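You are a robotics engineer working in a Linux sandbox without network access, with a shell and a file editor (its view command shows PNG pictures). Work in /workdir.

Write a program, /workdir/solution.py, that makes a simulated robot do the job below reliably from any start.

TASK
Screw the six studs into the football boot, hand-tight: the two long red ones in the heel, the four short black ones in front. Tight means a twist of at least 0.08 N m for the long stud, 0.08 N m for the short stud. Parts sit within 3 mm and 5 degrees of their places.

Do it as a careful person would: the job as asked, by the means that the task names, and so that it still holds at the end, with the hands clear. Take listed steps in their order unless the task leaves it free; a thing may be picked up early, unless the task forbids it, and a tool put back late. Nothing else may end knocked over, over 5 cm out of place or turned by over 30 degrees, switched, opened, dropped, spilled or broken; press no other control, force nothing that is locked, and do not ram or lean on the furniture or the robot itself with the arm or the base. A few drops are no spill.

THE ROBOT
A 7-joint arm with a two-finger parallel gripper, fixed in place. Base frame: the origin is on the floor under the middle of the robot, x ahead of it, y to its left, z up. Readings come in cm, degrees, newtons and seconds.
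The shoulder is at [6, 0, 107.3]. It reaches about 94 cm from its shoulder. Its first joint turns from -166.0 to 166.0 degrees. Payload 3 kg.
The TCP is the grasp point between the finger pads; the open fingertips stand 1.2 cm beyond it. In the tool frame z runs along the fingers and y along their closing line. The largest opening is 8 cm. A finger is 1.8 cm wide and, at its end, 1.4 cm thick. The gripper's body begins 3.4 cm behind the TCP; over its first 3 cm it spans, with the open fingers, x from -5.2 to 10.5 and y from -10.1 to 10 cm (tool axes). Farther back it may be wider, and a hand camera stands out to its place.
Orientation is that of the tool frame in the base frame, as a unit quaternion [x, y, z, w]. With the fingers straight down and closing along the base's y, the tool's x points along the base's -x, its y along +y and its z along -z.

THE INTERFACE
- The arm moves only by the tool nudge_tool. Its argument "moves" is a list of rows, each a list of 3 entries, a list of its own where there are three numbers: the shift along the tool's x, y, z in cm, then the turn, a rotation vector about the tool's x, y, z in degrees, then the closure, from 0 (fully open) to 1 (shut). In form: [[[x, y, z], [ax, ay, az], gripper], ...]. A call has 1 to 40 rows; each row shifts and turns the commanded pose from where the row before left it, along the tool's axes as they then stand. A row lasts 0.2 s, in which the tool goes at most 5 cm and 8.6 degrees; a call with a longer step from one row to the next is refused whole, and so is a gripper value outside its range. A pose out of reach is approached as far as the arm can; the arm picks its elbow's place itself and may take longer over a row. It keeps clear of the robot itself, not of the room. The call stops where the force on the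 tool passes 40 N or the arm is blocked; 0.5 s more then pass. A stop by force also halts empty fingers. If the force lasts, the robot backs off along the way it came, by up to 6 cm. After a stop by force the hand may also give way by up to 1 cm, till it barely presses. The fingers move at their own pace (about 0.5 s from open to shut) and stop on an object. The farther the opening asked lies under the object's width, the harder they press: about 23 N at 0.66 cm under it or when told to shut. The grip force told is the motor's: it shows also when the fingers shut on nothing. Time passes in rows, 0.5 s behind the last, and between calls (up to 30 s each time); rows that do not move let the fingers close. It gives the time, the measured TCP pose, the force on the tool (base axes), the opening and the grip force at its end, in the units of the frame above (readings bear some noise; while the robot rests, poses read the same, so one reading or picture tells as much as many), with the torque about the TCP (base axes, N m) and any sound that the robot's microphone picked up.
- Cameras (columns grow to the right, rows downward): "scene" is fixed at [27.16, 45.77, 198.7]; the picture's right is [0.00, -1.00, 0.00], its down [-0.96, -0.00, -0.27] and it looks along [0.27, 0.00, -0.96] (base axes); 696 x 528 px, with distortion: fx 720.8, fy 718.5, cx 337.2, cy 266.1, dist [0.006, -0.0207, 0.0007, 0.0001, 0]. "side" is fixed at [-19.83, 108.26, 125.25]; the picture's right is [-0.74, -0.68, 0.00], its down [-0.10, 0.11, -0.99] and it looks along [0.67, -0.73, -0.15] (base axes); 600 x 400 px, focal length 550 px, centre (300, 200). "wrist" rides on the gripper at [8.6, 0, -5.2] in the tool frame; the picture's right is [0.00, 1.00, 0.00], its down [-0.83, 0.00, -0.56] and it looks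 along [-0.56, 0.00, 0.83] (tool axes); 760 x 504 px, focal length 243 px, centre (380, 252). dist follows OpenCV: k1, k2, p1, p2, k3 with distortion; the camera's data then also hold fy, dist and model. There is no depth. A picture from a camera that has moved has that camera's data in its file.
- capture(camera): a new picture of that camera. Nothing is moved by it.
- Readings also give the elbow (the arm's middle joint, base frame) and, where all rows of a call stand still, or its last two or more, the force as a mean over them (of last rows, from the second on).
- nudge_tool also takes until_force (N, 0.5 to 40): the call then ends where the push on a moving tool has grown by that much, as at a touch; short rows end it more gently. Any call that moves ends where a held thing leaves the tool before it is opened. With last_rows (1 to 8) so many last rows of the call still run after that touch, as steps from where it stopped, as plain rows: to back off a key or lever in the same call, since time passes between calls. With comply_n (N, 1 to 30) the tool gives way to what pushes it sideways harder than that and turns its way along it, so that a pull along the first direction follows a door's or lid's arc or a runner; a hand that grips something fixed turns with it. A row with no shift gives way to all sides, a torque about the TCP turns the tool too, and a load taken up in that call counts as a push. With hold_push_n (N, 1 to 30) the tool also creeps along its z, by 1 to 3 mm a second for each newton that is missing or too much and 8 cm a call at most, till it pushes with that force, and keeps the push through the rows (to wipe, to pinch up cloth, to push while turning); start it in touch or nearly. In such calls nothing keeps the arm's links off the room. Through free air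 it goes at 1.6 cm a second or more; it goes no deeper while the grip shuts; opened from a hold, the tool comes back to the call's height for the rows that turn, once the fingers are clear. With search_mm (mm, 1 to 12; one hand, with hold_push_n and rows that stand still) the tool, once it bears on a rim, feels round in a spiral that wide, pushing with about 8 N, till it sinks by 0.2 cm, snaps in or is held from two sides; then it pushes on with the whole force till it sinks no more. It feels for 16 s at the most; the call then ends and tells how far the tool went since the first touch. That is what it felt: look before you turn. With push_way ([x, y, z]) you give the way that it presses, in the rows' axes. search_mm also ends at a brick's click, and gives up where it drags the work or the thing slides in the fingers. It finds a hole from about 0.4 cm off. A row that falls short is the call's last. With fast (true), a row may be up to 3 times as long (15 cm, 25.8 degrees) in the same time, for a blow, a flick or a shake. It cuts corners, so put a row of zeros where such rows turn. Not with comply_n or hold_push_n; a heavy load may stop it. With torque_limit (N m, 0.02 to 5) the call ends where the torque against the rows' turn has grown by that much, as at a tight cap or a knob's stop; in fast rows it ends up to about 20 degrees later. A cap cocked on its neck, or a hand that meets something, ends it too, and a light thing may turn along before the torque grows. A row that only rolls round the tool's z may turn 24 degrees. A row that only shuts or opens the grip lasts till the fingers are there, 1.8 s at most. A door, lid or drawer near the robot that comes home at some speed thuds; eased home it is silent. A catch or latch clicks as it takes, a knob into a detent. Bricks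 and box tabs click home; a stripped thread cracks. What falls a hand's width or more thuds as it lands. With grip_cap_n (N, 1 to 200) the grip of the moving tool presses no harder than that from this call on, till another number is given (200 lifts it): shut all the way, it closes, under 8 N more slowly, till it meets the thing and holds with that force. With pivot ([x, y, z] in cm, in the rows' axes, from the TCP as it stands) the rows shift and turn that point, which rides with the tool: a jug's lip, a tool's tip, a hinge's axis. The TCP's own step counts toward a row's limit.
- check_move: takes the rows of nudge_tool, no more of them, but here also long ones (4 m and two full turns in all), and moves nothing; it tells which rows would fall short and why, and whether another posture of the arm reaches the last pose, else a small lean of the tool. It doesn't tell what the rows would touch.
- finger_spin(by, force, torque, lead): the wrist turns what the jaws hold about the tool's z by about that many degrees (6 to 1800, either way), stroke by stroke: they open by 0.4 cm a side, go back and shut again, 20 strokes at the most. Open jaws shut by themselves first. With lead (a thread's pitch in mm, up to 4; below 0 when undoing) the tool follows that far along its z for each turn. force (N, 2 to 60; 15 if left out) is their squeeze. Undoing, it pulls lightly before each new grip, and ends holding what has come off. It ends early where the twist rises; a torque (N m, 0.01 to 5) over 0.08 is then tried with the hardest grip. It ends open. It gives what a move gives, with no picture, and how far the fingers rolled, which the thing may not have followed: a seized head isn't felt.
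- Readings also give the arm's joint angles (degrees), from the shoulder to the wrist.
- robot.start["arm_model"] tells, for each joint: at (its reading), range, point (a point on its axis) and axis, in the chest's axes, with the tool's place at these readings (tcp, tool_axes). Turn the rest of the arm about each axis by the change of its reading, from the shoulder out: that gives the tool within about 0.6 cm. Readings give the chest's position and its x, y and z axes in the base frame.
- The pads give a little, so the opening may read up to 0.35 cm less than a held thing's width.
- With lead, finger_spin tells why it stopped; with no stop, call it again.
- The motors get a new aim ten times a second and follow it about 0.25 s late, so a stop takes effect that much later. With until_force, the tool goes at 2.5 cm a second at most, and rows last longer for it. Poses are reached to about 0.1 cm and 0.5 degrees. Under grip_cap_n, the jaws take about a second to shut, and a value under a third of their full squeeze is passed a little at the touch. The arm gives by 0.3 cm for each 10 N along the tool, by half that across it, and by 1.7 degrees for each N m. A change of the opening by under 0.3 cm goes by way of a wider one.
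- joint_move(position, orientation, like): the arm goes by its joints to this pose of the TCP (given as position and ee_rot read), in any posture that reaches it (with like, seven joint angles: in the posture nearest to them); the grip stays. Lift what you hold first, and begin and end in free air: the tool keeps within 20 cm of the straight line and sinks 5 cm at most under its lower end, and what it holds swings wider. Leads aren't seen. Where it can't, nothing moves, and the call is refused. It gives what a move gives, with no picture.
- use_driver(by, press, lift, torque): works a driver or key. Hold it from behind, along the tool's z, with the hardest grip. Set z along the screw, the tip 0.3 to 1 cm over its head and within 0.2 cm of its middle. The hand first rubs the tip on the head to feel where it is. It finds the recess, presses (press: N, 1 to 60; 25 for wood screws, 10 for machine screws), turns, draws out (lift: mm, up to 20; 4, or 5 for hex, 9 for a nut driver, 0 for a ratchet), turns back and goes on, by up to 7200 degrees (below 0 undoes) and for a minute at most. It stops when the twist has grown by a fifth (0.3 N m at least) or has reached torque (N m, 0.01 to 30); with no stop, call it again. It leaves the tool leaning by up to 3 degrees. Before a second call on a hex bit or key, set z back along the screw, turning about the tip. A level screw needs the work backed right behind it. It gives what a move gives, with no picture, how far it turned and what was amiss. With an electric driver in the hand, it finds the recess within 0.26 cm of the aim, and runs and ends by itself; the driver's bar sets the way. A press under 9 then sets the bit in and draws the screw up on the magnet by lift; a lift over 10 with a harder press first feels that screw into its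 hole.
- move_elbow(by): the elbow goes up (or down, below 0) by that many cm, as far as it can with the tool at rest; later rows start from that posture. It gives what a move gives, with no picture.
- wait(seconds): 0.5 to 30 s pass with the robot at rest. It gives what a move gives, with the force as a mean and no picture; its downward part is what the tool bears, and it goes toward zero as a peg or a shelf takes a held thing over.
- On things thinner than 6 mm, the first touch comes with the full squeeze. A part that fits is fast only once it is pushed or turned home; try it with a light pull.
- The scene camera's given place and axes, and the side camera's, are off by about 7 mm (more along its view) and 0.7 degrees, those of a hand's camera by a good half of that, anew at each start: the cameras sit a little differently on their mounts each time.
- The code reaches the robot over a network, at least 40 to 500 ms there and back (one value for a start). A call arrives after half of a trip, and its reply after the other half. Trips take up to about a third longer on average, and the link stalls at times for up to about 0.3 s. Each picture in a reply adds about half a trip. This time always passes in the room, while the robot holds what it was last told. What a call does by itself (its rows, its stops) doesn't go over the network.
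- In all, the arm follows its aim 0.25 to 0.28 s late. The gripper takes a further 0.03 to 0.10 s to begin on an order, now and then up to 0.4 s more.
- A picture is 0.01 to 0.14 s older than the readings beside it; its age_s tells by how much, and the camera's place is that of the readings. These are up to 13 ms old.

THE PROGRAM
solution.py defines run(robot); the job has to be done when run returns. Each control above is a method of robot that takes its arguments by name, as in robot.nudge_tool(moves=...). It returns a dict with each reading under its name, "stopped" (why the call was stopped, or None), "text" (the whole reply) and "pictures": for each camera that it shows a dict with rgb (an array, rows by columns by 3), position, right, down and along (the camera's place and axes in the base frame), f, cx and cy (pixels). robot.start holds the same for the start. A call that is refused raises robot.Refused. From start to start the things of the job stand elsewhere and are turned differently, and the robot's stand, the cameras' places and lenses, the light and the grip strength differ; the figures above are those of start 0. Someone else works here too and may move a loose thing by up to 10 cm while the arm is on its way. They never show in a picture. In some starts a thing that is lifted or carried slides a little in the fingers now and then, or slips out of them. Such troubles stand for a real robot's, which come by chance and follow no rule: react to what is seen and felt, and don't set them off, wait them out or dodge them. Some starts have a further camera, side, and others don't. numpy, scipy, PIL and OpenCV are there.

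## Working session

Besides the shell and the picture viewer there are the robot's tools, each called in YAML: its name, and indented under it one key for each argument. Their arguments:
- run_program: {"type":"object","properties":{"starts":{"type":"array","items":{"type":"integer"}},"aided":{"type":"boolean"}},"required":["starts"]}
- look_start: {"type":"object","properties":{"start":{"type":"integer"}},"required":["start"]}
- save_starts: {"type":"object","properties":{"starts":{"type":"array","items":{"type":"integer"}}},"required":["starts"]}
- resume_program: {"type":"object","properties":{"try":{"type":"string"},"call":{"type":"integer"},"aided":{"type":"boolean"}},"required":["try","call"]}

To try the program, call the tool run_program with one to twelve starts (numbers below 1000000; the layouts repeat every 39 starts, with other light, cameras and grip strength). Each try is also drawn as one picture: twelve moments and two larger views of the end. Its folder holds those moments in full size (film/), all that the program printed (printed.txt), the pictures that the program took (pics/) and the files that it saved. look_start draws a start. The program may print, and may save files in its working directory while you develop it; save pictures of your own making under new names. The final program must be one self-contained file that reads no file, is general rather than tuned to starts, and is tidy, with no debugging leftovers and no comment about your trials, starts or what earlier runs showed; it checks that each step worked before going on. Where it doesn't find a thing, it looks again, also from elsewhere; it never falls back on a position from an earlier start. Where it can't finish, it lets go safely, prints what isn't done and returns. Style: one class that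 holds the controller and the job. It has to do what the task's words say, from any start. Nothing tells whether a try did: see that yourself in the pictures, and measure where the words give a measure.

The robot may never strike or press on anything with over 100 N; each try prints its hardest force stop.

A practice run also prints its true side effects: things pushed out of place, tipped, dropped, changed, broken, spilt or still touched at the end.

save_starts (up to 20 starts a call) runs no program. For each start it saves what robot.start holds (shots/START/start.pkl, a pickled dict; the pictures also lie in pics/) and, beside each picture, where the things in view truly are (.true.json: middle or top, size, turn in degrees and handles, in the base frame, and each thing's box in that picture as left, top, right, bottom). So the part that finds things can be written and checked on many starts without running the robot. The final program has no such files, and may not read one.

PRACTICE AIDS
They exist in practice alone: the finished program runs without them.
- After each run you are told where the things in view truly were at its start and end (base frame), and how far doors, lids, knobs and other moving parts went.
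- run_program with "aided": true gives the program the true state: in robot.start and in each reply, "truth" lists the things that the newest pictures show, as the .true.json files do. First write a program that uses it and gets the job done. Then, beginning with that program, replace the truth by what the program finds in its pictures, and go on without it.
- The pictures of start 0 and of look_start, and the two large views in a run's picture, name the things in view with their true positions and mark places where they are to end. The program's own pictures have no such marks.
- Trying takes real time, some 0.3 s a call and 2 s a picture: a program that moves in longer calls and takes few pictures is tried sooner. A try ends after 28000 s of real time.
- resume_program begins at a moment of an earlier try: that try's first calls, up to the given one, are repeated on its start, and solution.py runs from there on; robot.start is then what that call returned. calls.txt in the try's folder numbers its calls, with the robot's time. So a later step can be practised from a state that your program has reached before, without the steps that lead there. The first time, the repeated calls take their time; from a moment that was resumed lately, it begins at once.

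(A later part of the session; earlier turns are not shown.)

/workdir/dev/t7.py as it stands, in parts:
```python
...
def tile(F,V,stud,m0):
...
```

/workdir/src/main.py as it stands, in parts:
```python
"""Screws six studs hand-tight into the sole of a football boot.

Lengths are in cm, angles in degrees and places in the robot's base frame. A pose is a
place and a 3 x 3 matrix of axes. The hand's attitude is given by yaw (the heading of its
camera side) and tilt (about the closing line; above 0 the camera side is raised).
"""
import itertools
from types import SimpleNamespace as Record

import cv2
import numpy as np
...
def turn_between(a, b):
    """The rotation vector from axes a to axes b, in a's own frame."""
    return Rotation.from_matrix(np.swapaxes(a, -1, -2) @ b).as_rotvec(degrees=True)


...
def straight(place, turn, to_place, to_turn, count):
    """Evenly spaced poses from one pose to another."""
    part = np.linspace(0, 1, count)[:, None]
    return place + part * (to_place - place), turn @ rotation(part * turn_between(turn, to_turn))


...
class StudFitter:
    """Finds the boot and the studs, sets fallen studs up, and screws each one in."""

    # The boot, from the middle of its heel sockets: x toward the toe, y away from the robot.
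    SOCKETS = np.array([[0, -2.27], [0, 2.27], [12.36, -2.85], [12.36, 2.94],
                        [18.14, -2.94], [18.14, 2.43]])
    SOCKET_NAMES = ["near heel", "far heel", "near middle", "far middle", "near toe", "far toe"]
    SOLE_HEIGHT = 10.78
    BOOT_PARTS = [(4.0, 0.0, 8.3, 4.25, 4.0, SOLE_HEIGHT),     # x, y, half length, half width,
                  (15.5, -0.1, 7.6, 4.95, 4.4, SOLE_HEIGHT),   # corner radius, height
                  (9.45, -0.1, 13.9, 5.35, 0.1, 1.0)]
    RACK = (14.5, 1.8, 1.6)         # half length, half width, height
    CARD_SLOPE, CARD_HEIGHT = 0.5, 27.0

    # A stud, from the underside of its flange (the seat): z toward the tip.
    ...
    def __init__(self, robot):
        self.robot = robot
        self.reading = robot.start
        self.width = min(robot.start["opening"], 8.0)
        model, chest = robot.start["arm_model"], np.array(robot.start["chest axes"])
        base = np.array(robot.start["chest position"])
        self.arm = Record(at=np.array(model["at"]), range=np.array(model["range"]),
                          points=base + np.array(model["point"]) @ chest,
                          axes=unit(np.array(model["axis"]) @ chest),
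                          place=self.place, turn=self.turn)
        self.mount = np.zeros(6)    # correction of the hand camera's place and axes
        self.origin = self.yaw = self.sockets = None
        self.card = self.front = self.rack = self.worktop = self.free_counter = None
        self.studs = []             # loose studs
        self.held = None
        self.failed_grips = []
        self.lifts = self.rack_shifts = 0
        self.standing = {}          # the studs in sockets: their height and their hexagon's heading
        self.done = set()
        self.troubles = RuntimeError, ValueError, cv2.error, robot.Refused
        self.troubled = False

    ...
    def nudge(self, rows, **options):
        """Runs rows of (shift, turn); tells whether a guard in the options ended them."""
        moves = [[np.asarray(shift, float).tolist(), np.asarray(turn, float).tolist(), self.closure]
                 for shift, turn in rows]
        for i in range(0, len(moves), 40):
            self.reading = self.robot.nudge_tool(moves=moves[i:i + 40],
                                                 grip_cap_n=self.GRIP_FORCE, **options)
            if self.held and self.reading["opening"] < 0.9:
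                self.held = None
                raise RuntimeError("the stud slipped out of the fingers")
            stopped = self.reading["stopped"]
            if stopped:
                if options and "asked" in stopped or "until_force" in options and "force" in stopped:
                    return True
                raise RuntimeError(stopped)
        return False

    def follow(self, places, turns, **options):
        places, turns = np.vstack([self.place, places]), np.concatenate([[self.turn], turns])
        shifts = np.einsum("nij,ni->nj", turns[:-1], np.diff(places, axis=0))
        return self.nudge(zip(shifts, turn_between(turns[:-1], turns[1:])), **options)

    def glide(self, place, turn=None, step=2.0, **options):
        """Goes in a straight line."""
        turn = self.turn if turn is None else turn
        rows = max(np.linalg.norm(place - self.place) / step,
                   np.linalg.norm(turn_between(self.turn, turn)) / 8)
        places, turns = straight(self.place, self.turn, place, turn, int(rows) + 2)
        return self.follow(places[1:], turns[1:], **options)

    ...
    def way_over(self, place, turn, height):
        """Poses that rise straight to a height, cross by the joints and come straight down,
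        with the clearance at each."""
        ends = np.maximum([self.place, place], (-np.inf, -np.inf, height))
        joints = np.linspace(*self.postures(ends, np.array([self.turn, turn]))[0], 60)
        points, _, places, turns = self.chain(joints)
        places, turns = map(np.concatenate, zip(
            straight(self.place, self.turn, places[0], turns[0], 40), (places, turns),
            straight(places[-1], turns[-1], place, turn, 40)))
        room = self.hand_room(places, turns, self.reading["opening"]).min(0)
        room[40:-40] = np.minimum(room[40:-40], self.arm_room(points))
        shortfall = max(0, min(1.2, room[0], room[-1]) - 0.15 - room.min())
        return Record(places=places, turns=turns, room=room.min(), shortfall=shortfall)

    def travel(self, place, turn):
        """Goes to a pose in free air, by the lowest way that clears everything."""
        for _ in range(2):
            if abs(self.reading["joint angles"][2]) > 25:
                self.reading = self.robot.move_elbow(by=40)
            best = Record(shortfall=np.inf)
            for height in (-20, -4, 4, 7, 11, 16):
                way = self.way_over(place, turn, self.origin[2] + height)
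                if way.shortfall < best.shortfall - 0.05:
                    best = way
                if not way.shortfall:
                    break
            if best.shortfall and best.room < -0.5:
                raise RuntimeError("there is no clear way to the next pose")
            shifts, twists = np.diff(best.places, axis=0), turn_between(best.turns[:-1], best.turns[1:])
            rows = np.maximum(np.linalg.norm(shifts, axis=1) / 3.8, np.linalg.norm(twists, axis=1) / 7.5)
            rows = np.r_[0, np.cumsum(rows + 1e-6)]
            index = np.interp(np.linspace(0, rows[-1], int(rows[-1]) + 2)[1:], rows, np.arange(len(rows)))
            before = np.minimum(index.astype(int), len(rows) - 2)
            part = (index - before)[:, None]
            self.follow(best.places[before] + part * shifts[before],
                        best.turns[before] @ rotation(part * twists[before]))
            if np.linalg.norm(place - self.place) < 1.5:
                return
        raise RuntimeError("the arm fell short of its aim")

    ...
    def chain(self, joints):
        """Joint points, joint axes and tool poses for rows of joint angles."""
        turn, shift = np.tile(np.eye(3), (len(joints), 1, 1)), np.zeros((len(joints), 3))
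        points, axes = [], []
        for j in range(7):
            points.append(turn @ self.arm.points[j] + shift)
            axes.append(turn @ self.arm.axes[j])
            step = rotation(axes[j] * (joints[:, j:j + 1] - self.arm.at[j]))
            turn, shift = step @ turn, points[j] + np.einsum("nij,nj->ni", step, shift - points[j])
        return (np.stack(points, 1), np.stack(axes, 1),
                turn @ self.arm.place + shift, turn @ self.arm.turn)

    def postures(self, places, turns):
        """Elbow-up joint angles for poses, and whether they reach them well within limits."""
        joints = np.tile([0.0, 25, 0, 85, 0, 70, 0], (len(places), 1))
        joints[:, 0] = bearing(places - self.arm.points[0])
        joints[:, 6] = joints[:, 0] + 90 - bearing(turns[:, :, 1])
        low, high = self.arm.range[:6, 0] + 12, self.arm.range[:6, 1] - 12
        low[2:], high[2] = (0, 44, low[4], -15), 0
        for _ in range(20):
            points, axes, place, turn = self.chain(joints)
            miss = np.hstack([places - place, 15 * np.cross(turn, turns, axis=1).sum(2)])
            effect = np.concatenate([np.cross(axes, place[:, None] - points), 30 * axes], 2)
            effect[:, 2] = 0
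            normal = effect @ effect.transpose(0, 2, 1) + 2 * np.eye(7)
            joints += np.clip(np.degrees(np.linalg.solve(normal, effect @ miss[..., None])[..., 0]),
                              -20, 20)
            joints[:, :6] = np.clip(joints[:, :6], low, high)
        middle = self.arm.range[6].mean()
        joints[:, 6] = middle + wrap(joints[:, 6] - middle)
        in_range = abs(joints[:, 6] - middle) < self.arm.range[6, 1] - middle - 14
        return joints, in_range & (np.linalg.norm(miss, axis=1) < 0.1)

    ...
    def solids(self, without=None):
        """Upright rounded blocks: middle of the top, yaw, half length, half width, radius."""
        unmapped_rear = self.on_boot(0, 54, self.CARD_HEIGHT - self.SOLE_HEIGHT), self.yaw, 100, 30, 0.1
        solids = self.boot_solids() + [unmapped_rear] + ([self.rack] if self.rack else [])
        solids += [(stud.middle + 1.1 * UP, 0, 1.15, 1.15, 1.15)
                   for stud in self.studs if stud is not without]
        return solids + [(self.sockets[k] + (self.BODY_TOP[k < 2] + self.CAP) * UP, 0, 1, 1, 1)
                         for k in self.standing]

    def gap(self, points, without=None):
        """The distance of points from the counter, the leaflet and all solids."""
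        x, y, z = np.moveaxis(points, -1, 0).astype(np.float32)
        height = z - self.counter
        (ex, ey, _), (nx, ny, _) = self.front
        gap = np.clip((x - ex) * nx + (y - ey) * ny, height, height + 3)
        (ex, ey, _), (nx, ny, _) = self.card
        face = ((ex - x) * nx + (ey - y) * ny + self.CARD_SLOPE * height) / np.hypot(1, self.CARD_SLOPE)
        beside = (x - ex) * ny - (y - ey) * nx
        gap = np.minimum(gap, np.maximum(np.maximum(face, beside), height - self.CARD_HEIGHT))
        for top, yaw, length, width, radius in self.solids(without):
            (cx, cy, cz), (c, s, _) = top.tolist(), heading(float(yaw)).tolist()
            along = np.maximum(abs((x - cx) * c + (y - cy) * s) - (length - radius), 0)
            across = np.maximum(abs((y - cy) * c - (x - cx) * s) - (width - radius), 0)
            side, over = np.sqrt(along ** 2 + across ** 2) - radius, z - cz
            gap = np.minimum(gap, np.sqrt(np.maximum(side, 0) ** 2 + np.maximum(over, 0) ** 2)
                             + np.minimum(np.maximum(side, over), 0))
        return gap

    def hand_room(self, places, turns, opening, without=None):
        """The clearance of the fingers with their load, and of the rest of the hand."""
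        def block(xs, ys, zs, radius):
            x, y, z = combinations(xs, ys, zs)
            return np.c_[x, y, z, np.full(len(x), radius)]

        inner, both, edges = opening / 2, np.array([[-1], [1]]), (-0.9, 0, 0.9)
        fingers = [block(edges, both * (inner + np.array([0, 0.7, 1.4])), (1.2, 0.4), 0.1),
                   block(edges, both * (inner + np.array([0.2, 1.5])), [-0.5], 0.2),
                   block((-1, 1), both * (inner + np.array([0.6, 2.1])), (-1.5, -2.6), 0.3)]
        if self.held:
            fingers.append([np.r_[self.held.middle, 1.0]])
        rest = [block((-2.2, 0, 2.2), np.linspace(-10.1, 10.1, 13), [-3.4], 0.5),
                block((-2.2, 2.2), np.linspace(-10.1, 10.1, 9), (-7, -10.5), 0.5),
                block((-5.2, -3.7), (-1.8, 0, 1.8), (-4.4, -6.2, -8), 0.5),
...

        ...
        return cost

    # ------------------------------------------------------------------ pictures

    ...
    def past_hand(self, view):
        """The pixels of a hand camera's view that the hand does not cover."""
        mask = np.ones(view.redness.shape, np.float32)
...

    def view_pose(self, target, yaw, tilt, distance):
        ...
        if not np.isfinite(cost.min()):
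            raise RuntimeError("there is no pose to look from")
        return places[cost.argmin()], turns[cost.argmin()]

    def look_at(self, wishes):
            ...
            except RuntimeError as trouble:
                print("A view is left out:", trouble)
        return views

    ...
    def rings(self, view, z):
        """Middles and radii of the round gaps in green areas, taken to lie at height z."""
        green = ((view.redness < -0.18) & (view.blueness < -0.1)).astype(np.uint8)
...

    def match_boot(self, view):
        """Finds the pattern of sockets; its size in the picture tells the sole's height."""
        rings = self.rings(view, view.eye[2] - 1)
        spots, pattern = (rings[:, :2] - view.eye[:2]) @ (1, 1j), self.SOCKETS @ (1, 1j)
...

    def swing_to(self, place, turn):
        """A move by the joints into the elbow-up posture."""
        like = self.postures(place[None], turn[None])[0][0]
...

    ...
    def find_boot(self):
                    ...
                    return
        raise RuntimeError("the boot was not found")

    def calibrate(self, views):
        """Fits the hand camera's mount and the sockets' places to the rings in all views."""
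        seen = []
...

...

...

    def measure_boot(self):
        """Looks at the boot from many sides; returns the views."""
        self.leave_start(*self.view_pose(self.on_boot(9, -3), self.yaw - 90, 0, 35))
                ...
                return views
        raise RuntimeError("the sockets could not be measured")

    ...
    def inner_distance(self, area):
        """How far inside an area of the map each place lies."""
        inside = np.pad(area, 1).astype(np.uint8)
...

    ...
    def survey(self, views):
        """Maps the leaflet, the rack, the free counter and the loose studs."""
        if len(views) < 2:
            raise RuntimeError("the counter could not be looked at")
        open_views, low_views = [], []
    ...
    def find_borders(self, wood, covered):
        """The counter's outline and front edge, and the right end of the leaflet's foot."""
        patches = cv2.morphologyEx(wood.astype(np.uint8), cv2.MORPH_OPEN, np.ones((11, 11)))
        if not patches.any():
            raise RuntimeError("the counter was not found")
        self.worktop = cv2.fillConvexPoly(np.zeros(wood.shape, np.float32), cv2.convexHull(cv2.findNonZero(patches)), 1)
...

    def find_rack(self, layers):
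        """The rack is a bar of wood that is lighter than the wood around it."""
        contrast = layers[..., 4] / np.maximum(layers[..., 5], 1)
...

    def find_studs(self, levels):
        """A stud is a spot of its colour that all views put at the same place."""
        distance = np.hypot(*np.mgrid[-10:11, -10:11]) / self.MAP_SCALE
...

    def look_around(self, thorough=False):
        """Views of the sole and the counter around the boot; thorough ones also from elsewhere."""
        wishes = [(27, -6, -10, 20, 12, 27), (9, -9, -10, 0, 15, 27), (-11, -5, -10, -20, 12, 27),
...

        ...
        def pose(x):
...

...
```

```bash
cd /workdir; cp src/main.py src/main_020.py; cat > tmp/p1.py <<'EOF'
"""Screws six studs hand-tight into the sole of a football boot.

The hand camera measures the sockets, the studs' rack and the loose studs. Each stud is taken
by its hexagon (a fallen one is first propped up), felt into its socket, and turned in stroke
by stroke until the wrist feels it tight and the camera sees it down on the sole.

Lengths are in cm, angles in degrees and places in the robot's base frame. A pose is a place
and a turn (a 3 x 3 matrix of axes). The hand's attitude is given by yaw (the heading of its
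camera side) and tilt (about the closing line; above 0 the camera side is raised).
"""
import itertools
from types import SimpleNamespace as Record

import cv2
import numpy as np
from scipy.optimize import least_squares
from scipy.spatial.transform import Rotation

UP = np.array([0.0, 0.0, 1.0])
STILL = [0.0, 0.0, 0.0]


def size(v):
    return np.linalg.norm(v, axis=-1)


def unit(v):
    return v / np.maximum(size(v), 1e-9)[..., None]


def heading(angle):
    a = np.radians(angle)
    return np.stack([np.cos(a), np.sin(a), np.zeros_like(a)], -1)


def bearing(v):
    return np.degrees(np.arctan2(v[..., 1], v[..., 0]))


def angle_of(cosine):
    return np.degrees(np.arccos(np.clip(cosine, -1, 1)))


def wrap(angle):
    return (angle + 180) % 360 - 180


def ramp(x, zero, one):
    return np.clip((x - zero) / (one - zero), 0, 1)


def rotation(vector):
    return Rotation.from_rotvec(vector, degrees=True).as_matrix()


def turn_between(a, b):
    """The rotation vector from axes a to axes b, in a's own frame."""
    return Rotation.from_matrix(np.swapaxes(a, -1, -2) @ b).as_rotvec(degrees=True)


def attitude(yaw, tilt):
    angles = np.stack(np.broadcast_arrays(yaw, 180.0, tilt), -1)
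    return Rotation.from_euler("ZXY", angles, degrees=True).as_matrix()


def straight(place, turn, to_place, to_turn, count):
    """Evenly spaced poses from one pose to another."""
    part = np.linspace(0, 1, count)[:, None]
    return place + part * (to_place - place), turn @ rotation(part * turn_between(turn, to_turn))


def combinations(*values):
    return [a.ravel().astype(float) for a in np.meshgrid(*values, indexing="ij")]


def circle(radius, z, count=18):
    return radius * heading(np.arange(count) * 360 / count) + z * UP


class StudFitter:
    """Finds the boot and the studs, sets fallen studs up, and screws each one in."""

    # The boot, from the middle of its heel sockets: x toward the toe, y away from the robot.
    SOCKETS = np.array([[0, -2.27], [0, 2.27], [12.36, -2.85], [12.36, 2.94],
                        [18.14, -2.94], [18.14, 2.43]])
    SOCKET_NAMES = ["near heel", "far heel", "near middle", "far middle", "near toe", "far toe"]
    HEEL = (0, 1)
    SOLE_HEIGHT = 10.78
    BOOT_PARTS = [(4.0, 0.0, 8.3, 4.25, 4.0, SOLE_HEIGHT),     # x, y, half length, half width,
                  (15.5, -0.1, 7.6, 4.95, 4.4, SOLE_HEIGHT),   # corner radius, height
                  (9.45, -0.1, 13.9, 5.35, 0.1, 1.0)]
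    RACK = (14.5, 1.8, 1.6)         # half length, half width, height
    LEAFLET_SLOPE, LEAFLET_HEIGHT = 0.5, 27.0

    # A stud, from the underside of its flange (the seat): z toward the tip.
    SHANK, FLANGE, FLANGE_RADIUS, CAP = 0.5, 0.18, 0.975, 0.35
    BODY_TOP = {True: 1.53, False: 1.02}    # long, short
    PITCH = 0.1
    PROPPED_TILT = 34.5             # a stud also rests on its shank and its flange's rim

    CAMERA = np.array([8.6, 0, -5.2])
    PAD_MIDDLE, PAD_HALF = 0.35, (0.9, 0.85)
    PAD_OVER_SEAT = 0.38            # pads on the hexagon stay this far from the seat
    GRIP_FORCE = 20.0               # N
    TIGHT_TORQUE = 0.16             # N m: twice what is asked, as the reading is noisy
    STROKE_OPENING = 2.9
    ON_FLANGE = 1.88                # a wider grip is on the flange, not on the hexagon
    APPROACH = 3.5

    # The map of the counter lies in the boot's frame; scales are in pixels per cm.
    MAP_CORNER, MAP_SIZE, MAP_SCALE = (-32.0, -24.0), (360, 240), 5.0
    CROP, CROP_SCALE, SUBPIXELS = 52, 12.0, 3

    def __init__(self, robot):
        self.robot = robot
        self.troubles = RuntimeError, ValueError, cv2.error, robot.Refused
        self.reading = robot.start
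        self.width = min(robot.start["opening"], 8.0)   # the opening asked for
        model, chest = robot.start["arm_model"], np.array(robot.start["chest axes"])
        points = np.array(robot.start["chest position"]) + np.array(model["point"]) @ chest
        self.arm = Record(at=np.array(model["at"]), range=np.array(model["range"]),
                          points=points, axes=unit(np.array(model["axis"]) @ chest),
                          place=self.place, turn=self.turn)
        self.shoulder = points[0]
        self.mount = np.zeros(6)    # correction of the hand camera's place and axes
        self.origin = self.yaw = self.sockets = None
        self.leaflet = self.front = self.rack = self.worktop = self.free_counter = None
        self.studs = []             # the loose studs
        self.held = None            # the stud in the fingers, with its pose in the tool's frame
        self.standing = {}          # the studs in sockets: their height and a flat's heading
        self.done = set()
        self.attempts = []          # attempts at loose studs that have not succeeded
        self.lifts = self.rack_shifts = 0
        self.troubled = False

    # ------------------------------------------------------------------ readings and moves

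    @property
    def place(self):
        return np.array(self.reading["position"], float)

    @property
    def turn(self):
        return Rotation.from_quat(self.reading["ee_rot"]).as_matrix()

    def nudge(self, rows, **guards):
        """Runs rows of (shift, turn); tells whether one of the guards ended them."""
        moves = [[np.asarray(shift, float).tolist(), np.asarray(turn, float).tolist(),
                  1 - self.width / 8] for shift, turn in rows]
        for i in range(0, len(moves), 40):
            self.reading = self.robot.nudge_tool(moves=moves[i:i + 40],
                                                 grip_cap_n=self.GRIP_FORCE, **guards)
            if self.held and self.reading["opening"] < 0.9:
                self.held = None
                raise RuntimeError("the stud slipped out of the fingers")
            stopped = self.reading["stopped"]
            if not stopped:
                continue
            if "asked" in stopped or ("until_force" in guards and "force" in stopped):
                return True
            raise RuntimeError(stopped)
        return False

    def follow(self, places, turns, **guards):
        """Goes through poses, one row to each."""
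        places, turns = np.vstack([self.place, places]), np.concatenate([[self.turn], turns])
        shifts = np.einsum("nij,ni->nj", turns[:-1], np.diff(places, axis=0))
        return self.nudge(zip(shifts, turn_between(turns[:-1], turns[1:])), **guards)

    def glide(self, place, turn=None, step=2.0, **guards):
        """Goes in a straight line."""
        turn = self.turn if turn is None else turn
        rows = max(size(place - self.place) / step, size(turn_between(self.turn, turn)) / 8)
        places, turns = straight(self.place, self.turn, place, turn, int(rows) + 2)
        return self.follow(places[1:], turns[1:], **guards)

    def settle(self, place, turn, within=0.1):
        """Makes up for what a move has missed."""
        for _ in range(3):
            if size(place - self.place) < within and size(turn_between(self.turn, turn)) < 0.7:
                break
            self.glide(place, turn)

    def set_fingers(self, width):
        self.width = width
        if width:
            self.held = None
        self.nudge([(STILL, STILL)])
        return self.reading["opening"]

    def way_over(self, place, turn, height):
        """Poses that rise straight to a height, cross by the joints and come straight down,
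        with their least clearance and how much that falls short."""
        ends = np.maximum([self.place, place], (-np.inf, -np.inf, height))
        joints = np.linspace(*self.postures(ends, np.array([self.turn, turn]))[0], 60)
        points, _, places, turns = self.chain(joints)
        places, turns = map(np.concatenate, zip(
            straight(self.place, self.turn, places[0], turns[0], 40), (places, turns),
            straight(places[-1], turns[-1], place, turn, 40)))
        room = self.hand_room(places, turns, self.reading["opening"]).min(0)
        room[40:-40] = np.minimum(room[40:-40], self.arm_room(points))
        shortfall = max(0, min(1.2, room[0], room[-1]) - 0.15 - room.min())
        return Record(places=places, turns=turns, room=room.min(), shortfall=shortfall)

    def lowest_way(self, place, turn):
        best = Record(shortfall=np.inf)
        for height in (-20, -4, 4, 5.5, 7, 11, 16):
            way = self.way_over(place, turn, self.origin[2] + height)
            if not way.shortfall:
                return way
            if way.shortfall < best.shortfall - 0.05:
                best = way
        if best.room < -0.5:
            raise RuntimeError("there is no clear way to the next pose")
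        return best

    def travel(self, place, turn):
        """Goes to a pose in free air, by the lowest way that clears everything."""
        for _ in range(2):
            if abs(self.reading["joint angles"][2]) > 25:
                self.reading = self.robot.move_elbow(by=40)
            way = self.lowest_way(place, turn)
            shifts = np.diff(way.places, axis=0)
            twists = turn_between(way.turns[:-1], way.turns[1:])
            rows = np.r_[0, np.cumsum(np.maximum(size(shifts) / 3.8, size(twists) / 7.5) + 1e-6)]
            marks = np.linspace(0, rows[-1], int(rows[-1]) + 2)[1:]
            index = np.interp(marks, rows, np.arange(len(rows)))
            before = np.minimum(index.astype(int), len(rows) - 2)
            part = (index - before)[:, None]
            self.follow(way.places[before] + part * shifts[before],
                        way.turns[before] @ rotation(part * twists[before]))
            if size(place - self.place) < 1.5:
                return
        raise RuntimeError("the arm fell short of its aim")

    def swing_to(self, place, turn):
        """A move by the joints into the elbow-up posture."""
        self.reading = self.robot.joint_move(
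            position=place.tolist(), orientation=Rotation.from_matrix(turn).as_quat().tolist(),
            like=self.postures(place[None], turn[None])[0][0].tolist())

    def leave_start(self, place, turn):
        """Goes to the first pose. A hand that stands behind the shoulder and finds no way by
        the joints is led round the scene camera's mast: back, inward and forward."""
        x, y, _ = self.place - self.shoulder
        for azimuth, radius, height in ((165, 42, 31), (180, 26, 36), (190, 10, 39),
                                        (30, 12, 39), (30, 30, 33)):
            try:
                self.swing_to(place, turn)
                return
            except self.robot.Refused:
                if x > -10:
                    break
                self.glide(self.shoulder + radius * heading(np.sign(y) * azimuth) + height * UP,
                           attitude(-100 * np.sign(y), 0), step=3.5)
        self.travel(place, turn)

    # ------------------------------------------------------------------ reach and clearance

    def chain(self, joints):
        """Joint points, joint axes and tool poses for rows of joint angles."""
        turn, shift = np.tile(np.eye(3), (len(joints), 1, 1)), np.zeros((len(joints), 3))
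        points, axes = [], []
        for j in range(7):
            points.append(turn @ self.arm.points[j] + shift)
            axes.append(turn @ self.arm.axes[j])
            step = rotation(axes[j] * (joints[:, j:j + 1] - self.arm.at[j]))
            turn = step @ turn
            shift = points[j] + np.einsum("nij,nj->ni", step, shift - points[j])
        return (np.stack(points, 1), np.stack(axes, 1),
                turn @ self.arm.place + shift, turn @ self.arm.turn)

    def postures(self, places, turns):
        """Elbow-up joint angles for poses, and whether they reach them well within limits."""
        joints = np.tile([0.0, 25, 0, 85, 0, 70, 0], (len(places), 1))
        joints[:, 0] = bearing(places - self.shoulder)
        joints[:, 6] = joints[:, 0] + 90 - bearing(turns[:, :, 1])
        low, high = self.arm.range[:6, 0] + 12, self.arm.range[:6, 1] - 12
        low[2:], high[2] = (0, 44, low[4], -15), 0
        for _ in range(20):
            points, axes, place, turn = self.chain(joints)
            miss = np.hstack([places - place, 15 * np.cross(turn, turns, axis=1).sum(2)])
            effect = np.concatenate([np.cross(axes, place[:, None] - points), 30 * axes], 2)
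            effect[:, 2] = 0
            normal = effect @ effect.transpose(0, 2, 1) + 2 * np.eye(7)
            step = np.linalg.solve(normal, effect @ miss[..., None])[..., 0]
            joints += np.clip(np.degrees(step), -20, 20)
            joints[:, :6] = np.clip(joints[:, :6], low, high)
        middle = self.arm.range[6].mean()
        joints[:, 6] = middle + wrap(joints[:, 6] - middle)
        in_range = abs(joints[:, 6] - middle) < self.arm.range[6, 1] - middle - 14
        return joints, in_range & (size(miss) < 0.1)

    def on_boot(self, x, y, z=0.0):
        x, y, z = (np.asarray(v, float)[..., None] for v in (x, y, z))
        return self.origin + x * heading(self.yaw) + y * heading(self.yaw + 90) + z * UP

    @property
    def counter(self):
        return self.origin[2] - self.SOLE_HEIGHT

    def boot_solids(self):
        return [(self.on_boot(x, y, height - self.SOLE_HEIGHT), self.yaw, length, width, radius)
                for x, y, length, width, radius, height in self.BOOT_PARTS]

    def solids(self, without=None):
        """Upright rounded blocks: middle of the top, yaw, half length, half width, radius.
        What lies behind the map counts as solid too."""
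        behind_map = self.on_boot(0, 54, self.LEAFLET_HEIGHT - self.SOLE_HEIGHT)
        solids = self.boot_solids() + [(behind_map, self.yaw, 100, 30, 0.1)]
        solids += [self.rack] if self.rack else []
        solids += [(stud.middle + 1.1 * UP, 0, 1.15, 1.15, 1.15)
                   for stud in self.studs if stud is not without]
        solids += [(self.sockets[k] + (self.BODY_TOP[k in self.HEEL] + self.CAP) * UP, 0, 1, 1, 1)
                   for k in self.standing]
        return solids

    def gap(self, points, without=None):
        """The distance of points from the counter, the leaflet and all solids."""
        x, y, z = np.moveaxis(points, -1, 0).astype(np.float32)
        height = z - self.counter
        (ex, ey, _), (nx, ny, _) = self.front
        gap = np.clip((x - ex) * nx + (y - ey) * ny, height, height + 3)
        (ex, ey, _), (nx, ny, _) = self.leaflet
        face = (ex - x) * nx + (ey - y) * ny + self.LEAFLET_SLOPE * height
        face /= np.hypot(1, self.LEAFLET_SLOPE)
        beside = (x - ex) * ny - (y - ey) * nx
        gap = np.minimum(gap, np.maximum(np.maximum(face, beside), height - self.LEAFLET_HEIGHT))
        for top, yaw, length, width, radius in self.solids(without):
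            (cx, cy, cz), (c, s, _) = top.tolist(), heading(float(yaw)).tolist()
            along = np.maximum(abs((x - cx) * c + (y - cy) * s) - (length - radius), 0)
            across = np.maximum(abs((y - cy) * c - (x - cx) * s) - (width - radius), 0)
            side, over = np.sqrt(along ** 2 + across ** 2) - radius, z - cz
            gap = np.minimum(gap, np.sqrt(np.maximum(side, 0) ** 2 + np.maximum(over, 0) ** 2)
                             + np.minimum(np.maximum(side, over), 0))
        return gap

    def hand_room(self, places, turns, opening, without=None):
        """The clearance of the fingers with their load, and of the rest of the hand.
        Both are modelled as balls in the tool's frame."""
        def balls(xs, ys, zs, radius):
            x, y, z = combinations(xs, ys, zs)
            return np.c_[x, y, z, np.full(len(x), radius)]

        def room(parts):
            parts = np.vstack(parts)
            middles = places[:, None] + parts[:, :3] @ turns.transpose(0, 2, 1)
            return (self.gap(middles, without) - parts[:, 3]).min(1)

        inner, both, edges = opening / 2, np.array([[-1], [1]]), (-0.9, 0, 0.9)
        fingers = [balls(edges, both * (inner + np.array([0, 0.7, 1.4])), (1.2, 0.4), 0.1),
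                   balls(edges, both * (inner + np.array([0.2, 1.5])), [-0.5], 0.2),
                   balls((-1, 1), both * (inner + np.array([0.6, 2.1])), (-1.5, -2.6), 0.3)]
        if self.held:
            fingers.append([np.r_[self.held.middle, 1.0]])
        body = [balls((-2.2, 0, 2.2), np.linspace(-10.1, 10.1, 13), [-3.4], 0.5),
                balls((-2.2, 2.2), np.linspace(-10.1, 10.1, 9), (-7, -10.5), 0.5),
                balls((-5.2, -3.7), (-1.8, 0, 1.8), (-4.4, -6.2, -8), 0.5)]
        wrist = [balls([0], (0, -4.6), (-13, -16), 5.0), balls([0], [0], (-19, -23), 5.4)]
        camera = [balls([x], (-1.4, 0, 1.4), [z], 0.7)
                  for x, z in ((9.3, -4.8), (10.6, -6.6), (8.7, -8), (7.1, -6.1), (5, -8.5))]
        return np.array([room(fingers), room(body + wrist + camera)])

    def arm_room(self, points):
        """The forearm's clearance."""
        part = np.linspace(0, 1, 5)[:, None]
        return self.gap((1 - part) * points[:, 3:4] + part * points[:, 4:5]).min(1) - 7.5

    def rate(self, places, turns, opening, without=None, approach=None, risk=0.0):
        """Costs of poses for tight room, an awkward arm and a long way; infinite if impossible.
        approach leads from each pose to where it is approached from. With risk, a pose may
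        use up that much of the margin around the hand, and may have a straight wrist."""
        fingers, rest = self.hand_room(places, turns, opening, without)
        cost = 0.7 * ramp(fingers, 0.25, 0) + 1.5 * ramp(rest, 1.5, 0) + 8 * ramp(rest, 0, -0.4)
        cost = np.where((fingers > 0) & (rest > -risk), cost, np.inf)
        for there in [places] if approach is None else [places, places + approach]:
            ok = np.flatnonzero(np.isfinite(cost))
            if not len(ok):
                break
            joints, reached = self.postures(there[ok], turns[ok])
            elbow, wrist = joints[:, 3], joints[:, 5]
            reached &= (self.arm_room(self.chain(joints)[0]) > 0) & ((wrist > 18) | (risk > 0))
            for step in [] if there is places else [there, (there + places) / 2]:
                fingers, rest = self.hand_room(step[ok], turns[ok], opening, without)
                reached &= (fingers > 0) & (rest > -risk)
            awkward = 0.4 * ramp(elbow, 65, 44) + 0.5 * ramp(wrist, 40, 18) + 2 * ramp(wrist, 18, 8)
            way = abs(joints - self.reading["joint angles"])[:, 3:].max(1)
            cost[ok] += np.where(reached, awkward + way / 600, np.inf)
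        return cost

    # ------------------------------------------------------------------ pictures

    def make_view(self, picture):
        """A picture without distortion, with maps of its colours."""
        lens = np.array([[picture["f"], 0, picture["cx"] - 0.5],
                         [0, picture.get("fy", picture["f"]), picture["cy"] - 0.5], [0, 0, 1]])
        rgb = np.ascontiguousarray(picture["rgb"])
        if picture.get("dist") is not None:
            rgb = cv2.undistort(rgb, lens, np.asarray(picture["dist"], float))
        rgb = rgb.astype(np.float32)
        logs = np.log(cv2.GaussianBlur(rgb, (0, 0), 0.6) + 6)
        view = Record(rgb=rgb, lens=lens, redness=logs[..., 0] - logs[..., 1],
                      blueness=logs[..., 2] - logs[..., 1],
                      told_eye=np.array(picture["position"], float),
                      told_axes=np.array([picture[k] for k in ("right", "down", "along")], float),
                      place=self.place, turn=self.turn, opening=self.reading["opening"])
        return self.aim_view(view, np.zeros(6))

    @staticmethod
    def aim_view(view, mount):
        """Sets the camera's pose from the one told and a correction."""
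        view.eye = view.told_eye + mount[:3] @ view.told_axes
        view.axes = rotation(mount[3:]).T @ view.told_axes
        view.matrix = view.lens @ view.axes
        return view

    def capture(self, camera):
        return self.make_view(self.robot.capture(camera=camera)["pictures"][camera])

    def look(self):
        return self.aim_view(self.capture("wrist"), self.mount)

    @staticmethod
    def project(view, points):
        pixels = (points - view.eye) @ view.matrix.T
        return pixels[..., :2] / np.maximum(pixels[..., 2:], 1e-2)

    @staticmethod
    def on_level(view, pixels, z):
        """The places at height z that are seen at these pixels."""
        rays = np.c_[pixels, np.ones(len(pixels))] @ np.linalg.inv(view.matrix).T
        return view.eye + rays * (z - view.eye[2]) / np.minimum(rays[:, 2:], -1e-3)

    def blank_out(self, mask, view, points):
        pixels = np.clip(self.project(view, points), -5000, 5000)
        cv2.fillConvexPoly(mask, cv2.convexHull(np.rint(pixels).astype(np.int32)), 0)

    def past_hand(self, view):
        """The pixels of a hand camera's view that the hand does not cover."""
        mask = np.ones(view.redness.shape, np.float32)
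        inner = view.opening / 2 - 0.06
        pad = np.column_stack(combinations((-1, 1), (inner, inner + 1.6), (-0.6, 1.3)))
        root = np.column_stack(combinations((-1.2, 1.2), (inner, inner + 2.9), [-3.4]))
        for side in (-1, 1):
            finger = np.vstack([pad, root]) * (1, side, 1)
            self.blank_out(mask, view, view.place + finger @ view.turn.T)
        mask[int(self.project(view, view.place + view.turn @ (2.4, 0, -3.0))[1]):] = 0
        return mask

    def view_pose(self, x, y, z, yaw, tilt, distance):
        """The possible pose nearest to the wished one from which the camera sees a place in
        the boot's frame; yaw 0 is from the robot's side."""
        dyaw, dtilt, scale, side = combinations(np.arange(-60, 61, 15), np.arange(-30, 31, 10),
                                                (0.8, 1, 1.25), (0, 0.3))
        turns = attitude(self.yaw - 90 + yaw + dyaw, tilt + dtilt)
        sight = unit(np.c_[-0.56 + side, 0 * side, 0.83 + 0 * side]) * distance * scale[:, None]
        places = self.on_boot(x, y, z) - np.einsum("nij,nj->ni", turns, sight + self.CAMERA)
        cost = (self.rate(places, turns, self.width) + abs(dyaw) / 25 + abs(dtilt) / 12
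                + 4 * abs(scale - 1) + 2 * side)
        if np.isinf(cost.min()):
            raise RuntimeError("there is no pose to look from")
        return places[cost.argmin()], turns[cost.argmin()]

    def look_at(self, wishes):
        """The views that can be had for a list of wishes as view_pose takes them."""
        views = []
        for wish in wishes:
            try:
                self.travel(*self.view_pose(*wish))
                views.append(self.look())
            except RuntimeError as trouble:
                print("A view is left out:", trouble)
        return views

    # ------------------------------------------------------------------ the boot

    def rings(self, view, z):
        """Middles and radii of the round gaps in green areas, taken to lie at height z."""
        green = ((view.redness < -0.18) & (view.blueness < -0.1)).astype(np.uint8)
        contours, tree = cv2.findContours(green, cv2.RETR_CCOMP, cv2.CHAIN_APPROX_NONE)
        found = []
        for contour, links in zip(contours, tree[0] if contours else []):
            area, hull = cv2.contourArea(contour), cv2.contourArea(cv2.convexHull(contour))
            if links[3] >= 0 and 15 < area < 4000 and area > 0.8 * hull:
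                edge = self.on_level(view, contour[:, 0], z)[:, :2]
                m = cv2.moments((100 * (edge - edge[0])).astype(np.float32))
                if m["m00"]:
                    found.append([*(edge[0] + np.array([m["m10"], m["m01"]]) / m["m00"] / 100),
                                  np.sqrt(m["m00"] / np.pi) / 100])
        return np.reshape(found, (-1, 3))

    def match_boot(self, view):
        """Finds the pattern of sockets; its size in the picture tells the sole's height.
        Until they are mapped, the leaflet counts as close and the counter as wide."""
        rings = self.rings(view, view.eye[2] - 1)
        spots, pattern = (rings[:, :2] - view.eye[:2]) @ (1, 1j), self.SOCKETS @ (1, 1j)
        best = 0
        for (i, j), (a, b) in itertools.product(itertools.permutations(range(len(spots)), 2),
                                                ((0, 5), (1, 4), (0, 3), (1, 2))):
            scale = (spots[j] - spots[i]) / (pattern[b] - pattern[a])
            if not all(0.6 * abs(scale) < rings[k, 2] < 1.1 * abs(scale) for k in (i, j)):
                continue
            miss = abs((spots[i] + scale * (pattern - pattern[a]))[:, None] - spots) / abs(scale)
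            hit = miss.min(1) < 0.4
            if hit.sum() < 5:
                continue
            terms, seen = np.c_[pattern[hit], np.ones(hit.sum())], spots[miss.argmin(1)[hit]]
            scale, shift = np.linalg.lstsq(terms, seen, rcond=None)[0]
            score = hit.sum() - abs(terms @ (scale, shift) - seen).mean() / abs(scale)
            if score > best:
                best = score
                self.origin = view.eye + np.array([shift.real, shift.imag, -1]) / abs(scale)
                self.yaw = np.angle(scale, deg=True)
                self.sockets = self.on_boot(*self.SOCKETS.T)
                self.leaflet = self.on_boot(100, 5.5), heading(self.yaw + 90)
                self.front = self.on_boot(0, -100), heading(self.yaw - 90)
        return best > 0

    def find_boot(self):
        """Looks for the boot in the first pictures, then with the hand in other places."""
        cameras, pictures = ("scene", "wrist"), self.robot.start["pictures"]
        if any(self.match_boot(self.make_view(pictures[name])) for name in cameras):
            return
        above = self.shoulder + (self.place[2] - self.shoulder[2]) * UP
        toward = bearing(np.array(pictures["scene"]["along"]))
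        for azimuth in np.clip(toward + np.array([-50, 0, 50, 25, -25]), -100, 100):
            try:
                self.swing_to(above + 42 * heading(azimuth), attitude(azimuth + 180, 0))
            except self.robot.Refused:
                continue
            if any(self.match_boot(self.capture(name)) for name in cameras):
                return
        raise RuntimeError("the boot was not found")

    def calibrate(self, views):
        """Fits the hand camera's mount and the sockets' places to the rings in all views."""
        seen = []
        for view in views:
            clear = self.past_hand(view)
            for x, y, radius in self.rings(view, self.origin[2]):
                ring = np.array([x, y, self.origin[2]])
                miss = size(self.sockets - ring)
                rim = np.rint(self.project(view, ring + circle(1.0, 0))).astype(int)
                rim = np.clip(rim, 0, np.array(clear.shape[::-1]) - 1)
                if miss.min() < 2 and 0.6 < radius < 1 and clear[rim[:, 1], rim[:, 0]].all():
                    seen.append((view, miss.argmin(), self.project(view, ring)))
        if min(sum(k == socket for _, k, _ in seen) for socket in range(6)) < 3:
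            return False

        def unpack(x):
            return x[:6], np.c_[x[7:].reshape(6, 2), np.full(6, x[6])]

        def misses(x):
            mount, sockets = unpack(x)
            for view in views:
                self.aim_view(view, mount)
            pixels = [self.project(view, sockets[k]) - pixel for view, k, pixel in seen]
            return np.r_[np.ravel(pixels) / 0.2, mount / 0.6]

        x = least_squares(misses, np.r_[self.mount, self.origin[2], self.sockets[:, :2].ravel()],
                          x_scale="jac", loss="soft_l1", f_scale=2).x
        self.mount, self.sockets = unpack(x)
        self.origin = self.sockets[:2].mean(0)
        self.yaw = bearing(self.sockets[2:4].mean(0) - self.origin)
        return np.median(abs(misses(x))) < 2

    def measure_boot(self):
        """Looks at the boot from many sides; returns the views."""
        self.leave_start(*self.view_pose(9, -3, 0, 0, 0, 35))
        views = []
        for wish in ((9, -3, 0, 0, 0, 26), (9, -3, 0, 0, 15, 30), (9, -3, 0, 30, 0, 30)):
            views += self.look_at([wish])
            if views and self.match_boot(views[-1]):
                break
        for wishes in ([(6, 0, 0, -90, 10, 20), (6, 0, 0, -45, -20, 19), (9, 0, 0, 0, 22, 17),
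                        (12, 0, 0, 45, -20, 19), (12, 0, 0, 90, 10, 20)],
                       [(9, 0, 0, 60, 15, 25), (9, 0, 0, 0, -20, 22), (9, 0, 0, -60, 15, 25)]):
            views += self.look_at(wishes)
            if self.calibrate(views):
                return views
        raise RuntimeError("the sockets could not be measured")

    # ------------------------------------------------------------------ the counter

    def look_around(self, thorough=False):
        """Views of the sole and the counter around the boot; thorough ones also from elsewhere."""
        wishes = [(27, -6, -10, 20, 12, 27), (9, -9, -10, 0, 15, 27),
                  (-11, -5, -10, -20, 12, 27), (9, 0, -3, 0, 30, 24)]
        if thorough:
            wishes += [(-8, 4, -10, -80, 10, 28), (9, 5, -10, 0, 35, 36), (27, 4, -10, 80, 10, 28)]
        return self.look_at(wishes)

    def map_point(self, column, row, height=0.0):
        return self.on_boot(self.MAP_CORNER[0] + column / self.MAP_SCALE,
                            self.MAP_CORNER[1] + row / self.MAP_SCALE, height - self.SOLE_HEIGHT)

    def inner_distance(self, area):
        """How far inside an area of the map each place lies."""
        inside = np.pad(area, 1).astype(np.uint8)
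        return cv2.distanceTransform(inside, cv2.DIST_L2, 3)[1:-1, 1:-1] / self.MAP_SCALE

    @staticmethod
    def colour_layers(view):
        """Red, grey, dark grey, wood, the wood's brightness against its surroundings, and one."""
        light = view.rgb.mean(2) + 6
        red = ramp(view.redness, 0.5, 0.8)
        grey = ramp(view.blueness, -0.27, -0.13) * (1 - red) * ramp(view.redness, -0.3, -0.15)
        wood = (1 - grey) * (1 - red) * ramp(view.redness, 0, 0.12)
        usual = cv2.blur(wood * light + 0.1, (91, 91)) / cv2.blur(wood + 1e-3, (91, 91))
        contrast = wood * np.clip(np.log(light / usual), -0.25, 0.25)
        return np.dstack([red, grey, grey * ramp(light / usual, 0.95, 0.65), wood, contrast,
                          np.ones_like(red)]).astype(np.float32)

    def past_boot(self, view):
        """The pixels of a view that the boot and its stand do not cover."""
        mask = np.ones(view.redness.shape, np.float32)
        for top, yaw, length, width, radius in self.boot_solids():
            x, y = combinations((radius - length, length - radius),
                                (radius - width, width - radius))
            corners = top + x[:, None] * heading(yaw) + y[:, None] * heading(yaw + 90)
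            rim = (corners[:, None] + circle(radius + 0.15, 0)).reshape(-1, 3)
            self.blank_out(mask, view, np.vstack([rim, rim - (top[2] - self.counter) * UP]))
        return mask

    def top_view(self, views, pictures, height):
        """The sum of the views' pictures, laid on the map at a height over the counter."""
        corner = self.map_point(0, 0, height)
        steps = self.map_point(1, 0, height) - corner, self.map_point(0, 1, height) - corner
        warps = [view.matrix @ np.column_stack([*steps, corner - view.eye]) for view in views]
        flags = cv2.INTER_LINEAR | cv2.WARP_INVERSE_MAP
        return sum(cv2.warpPerspective(picture, warp, self.MAP_SIZE, flags=flags)
                   for picture, warp in zip(pictures, warps))

    def survey(self, views):
        """Maps the leaflet, the rack, the free counter and the loose studs."""
        if len(views) < 2:
            raise RuntimeError("the counter could not be looked at")
        whole = [self.colour_layers(view) * self.past_hand(view)[..., None] for view in views]
        low = [layers * self.past_boot(view)[..., None] for view, layers in zip(views, whole)]
        ground = self.top_view(views, low, 0)
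        wood = ground[..., 3] > 0.6 * ground[..., 5] + 0.1
        if self.worktop is None:
            self.find_borders(wood, ~wood & (ground[..., 5] > 0.5))
        self.find_rack(self.top_view(views, low, self.RACK[2]))
        self.free_counter = self.inner_distance(wood)
        levels = {height: self.top_view(views, low, height) for height in (0.9, 1.4, 1.9, 2.4)}
        levels[self.SOLE_HEIGHT + 1] = self.top_view(views, whole, self.SOLE_HEIGHT + 1)
        self.find_studs(levels)

    def border(self, covered, x_from, x_to, y, way):
        """A point and the normal of the line where the wood ends, seen from y along way (+-1)."""
        scale, (x0, y0) = self.MAP_SCALE, self.MAP_CORNER
        first = int((y - y0) * scale)
        columns = np.arange(int((x_from - x0) * scale), int((x_to - x0) * scale))
        solid = cv2.erode(covered[first::way, columns].astype(np.uint8),
                          np.ones((int(3 * scale), 1)), anchor=(0, 0))
        solid[-1] = 1
        rows, half = first + way * solid.argmax(0), len(columns) // 2
        slope = np.clip(np.median(rows[-half:] - rows[:half]) / (len(columns) - half), -0.4, 0.4)
        return (self.map_point(0, np.percentile(rows - slope * columns, 30)),
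                way * heading(self.yaw + 90 + np.degrees(np.arctan(slope))))

    def find_borders(self, wood, covered):
        """The counter's outline and front edge, and the right end of the leaflet's foot."""
        patches = cv2.morphologyEx(wood.astype(np.uint8), cv2.MORPH_OPEN, np.ones((11, 11)))
        if not patches.any():
            raise RuntimeError("the counter was not found")
        outline = cv2.convexHull(cv2.findNonZero(patches))
        self.worktop = cv2.fillConvexPoly(np.zeros(wood.shape, np.float32), outline, 1)
        self.front = self.border(covered, -20, 30, -13, -1)
        foot, back = self.border(covered, -21, -6, -3, 1)
        line, end = foot + np.arange(0, 130, 0.5)[:, None] * np.cross(back, UP), 0
        for depth in (5, 10):
            offsets = (line + depth * back - self.map_point(0, 0)) * self.MAP_SCALE
            column, row = (heading(self.yaw + np.array([0, 90])) @ offsets.T).astype(np.float32)
            bare = cv2.remap(wood.astype(np.float32), column[None], row[None], cv2.INTER_NEAREST)
            runs = np.r_[np.convolve(bare[0], np.ones(8), "valid") > 7.5, True]
            end = max(end, runs.argmax() + 4)
        self.leaflet = line[end], back

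    def find_rack(self, layers):
        """The rack is a bar of wood that is lighter than the wood around it."""
        contrast = layers[..., 4] / np.maximum(layers[..., 5], 1)
        length, width, height = self.RACK
        reach = int((length + 2) * self.MAP_SCALE)
        y, x = np.mgrid[-reach:reach + 1, -reach:reach + 1] / self.MAP_SCALE
        best = -np.inf
        for angle in np.arange(-40, 40.1, 1.0):
            c, s, _ = heading(angle)
            outside = np.maximum(abs(x * c + y * s) - length, abs(y * c - x * s) - width)
            edges = ((abs(outside) < 0.8) * -np.sign(outside)).astype(np.float32)
            score = cv2.filter2D(contrast, -1, edges, borderType=cv2.BORDER_CONSTANT)
            _, peak, _, (column, row) = cv2.minMaxLoc(score)
            if peak > best:
                best, top = peak, self.map_point(column, row, height)
                self.rack = top, self.yaw + angle, length + 0.1, width + 0.05, 0.1

    def stud_scores(self, layers):
        """How much each place of a top view looks like a long stud, and like a short one."""
        distance = np.hypot(*np.mgrid[-10:11, -10:11]) / self.MAP_SCALE
        zones = distance < 0.7, distance < 1.0, (distance > 1.4) & (distance < 2.0)
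        sums = [cv2.filter2D(layers, -1, (zone / zone.sum()).astype(np.float32)) for zone in zones]
        core, whole, around = (total / np.maximum(total[..., 5:], 0.2) for total in sums)
        seen = ramp(sums[0][..., 5], 0.6, 1.6) * self.worktop
        grey = core[..., 1]
        stripe = np.max([np.minimum(np.roll(grey, step, (0, 1)), np.roll(grey, -step, (0, 1)))
                         for step in np.array([[0, 10], [7, 7], [10, 0], [7, -7]])], 0)
        grey_spot = grey - np.maximum(0.8 * around[..., 1], stripe) - whole[..., 0]
        return {True: (whole[..., 0] * 1.3 - around[..., 0]) * seen,
                False: grey_spot * ramp(whole[..., 2], 0.05, 0.25) * seen}

    def find_studs(self, levels):
        """A stud is a spot of its colour that all views put at the same place."""
        spots = []
        for height, layers in levels.items():
            for long, score in self.stud_scores(layers).items():
                peaks = (score > 0.42) & (score >= cv2.dilate(score, np.ones((9, 9))))
                spots += [Record(middle=self.map_point(column, row, height), long=long,
                                 score=score[row, column]) for row, column in np.argwhere(peaks)]
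        self.studs, found = [], []
        fitted = [Record(middle=self.sockets[k], long=k in self.HEEL) for k in self.standing]
        for spot in sorted(spots, key=lambda spot: -spot.score):
            borne = spot.middle[2] < self.origin[2] or self.gap(spot.middle - 1.5 * UP) < 0
            apart = all(size((spot.middle - other.middle)[:2])
                        > (3.0 if spot.long == other.long and spot.score < 0.7 else 1.6)
                        for other in fitted + found)
            if borne and apart and self.gap(spot.middle) > 0.2:
                found.append(spot)
        self.studs = found

EOF
```

```text
(no output)
```

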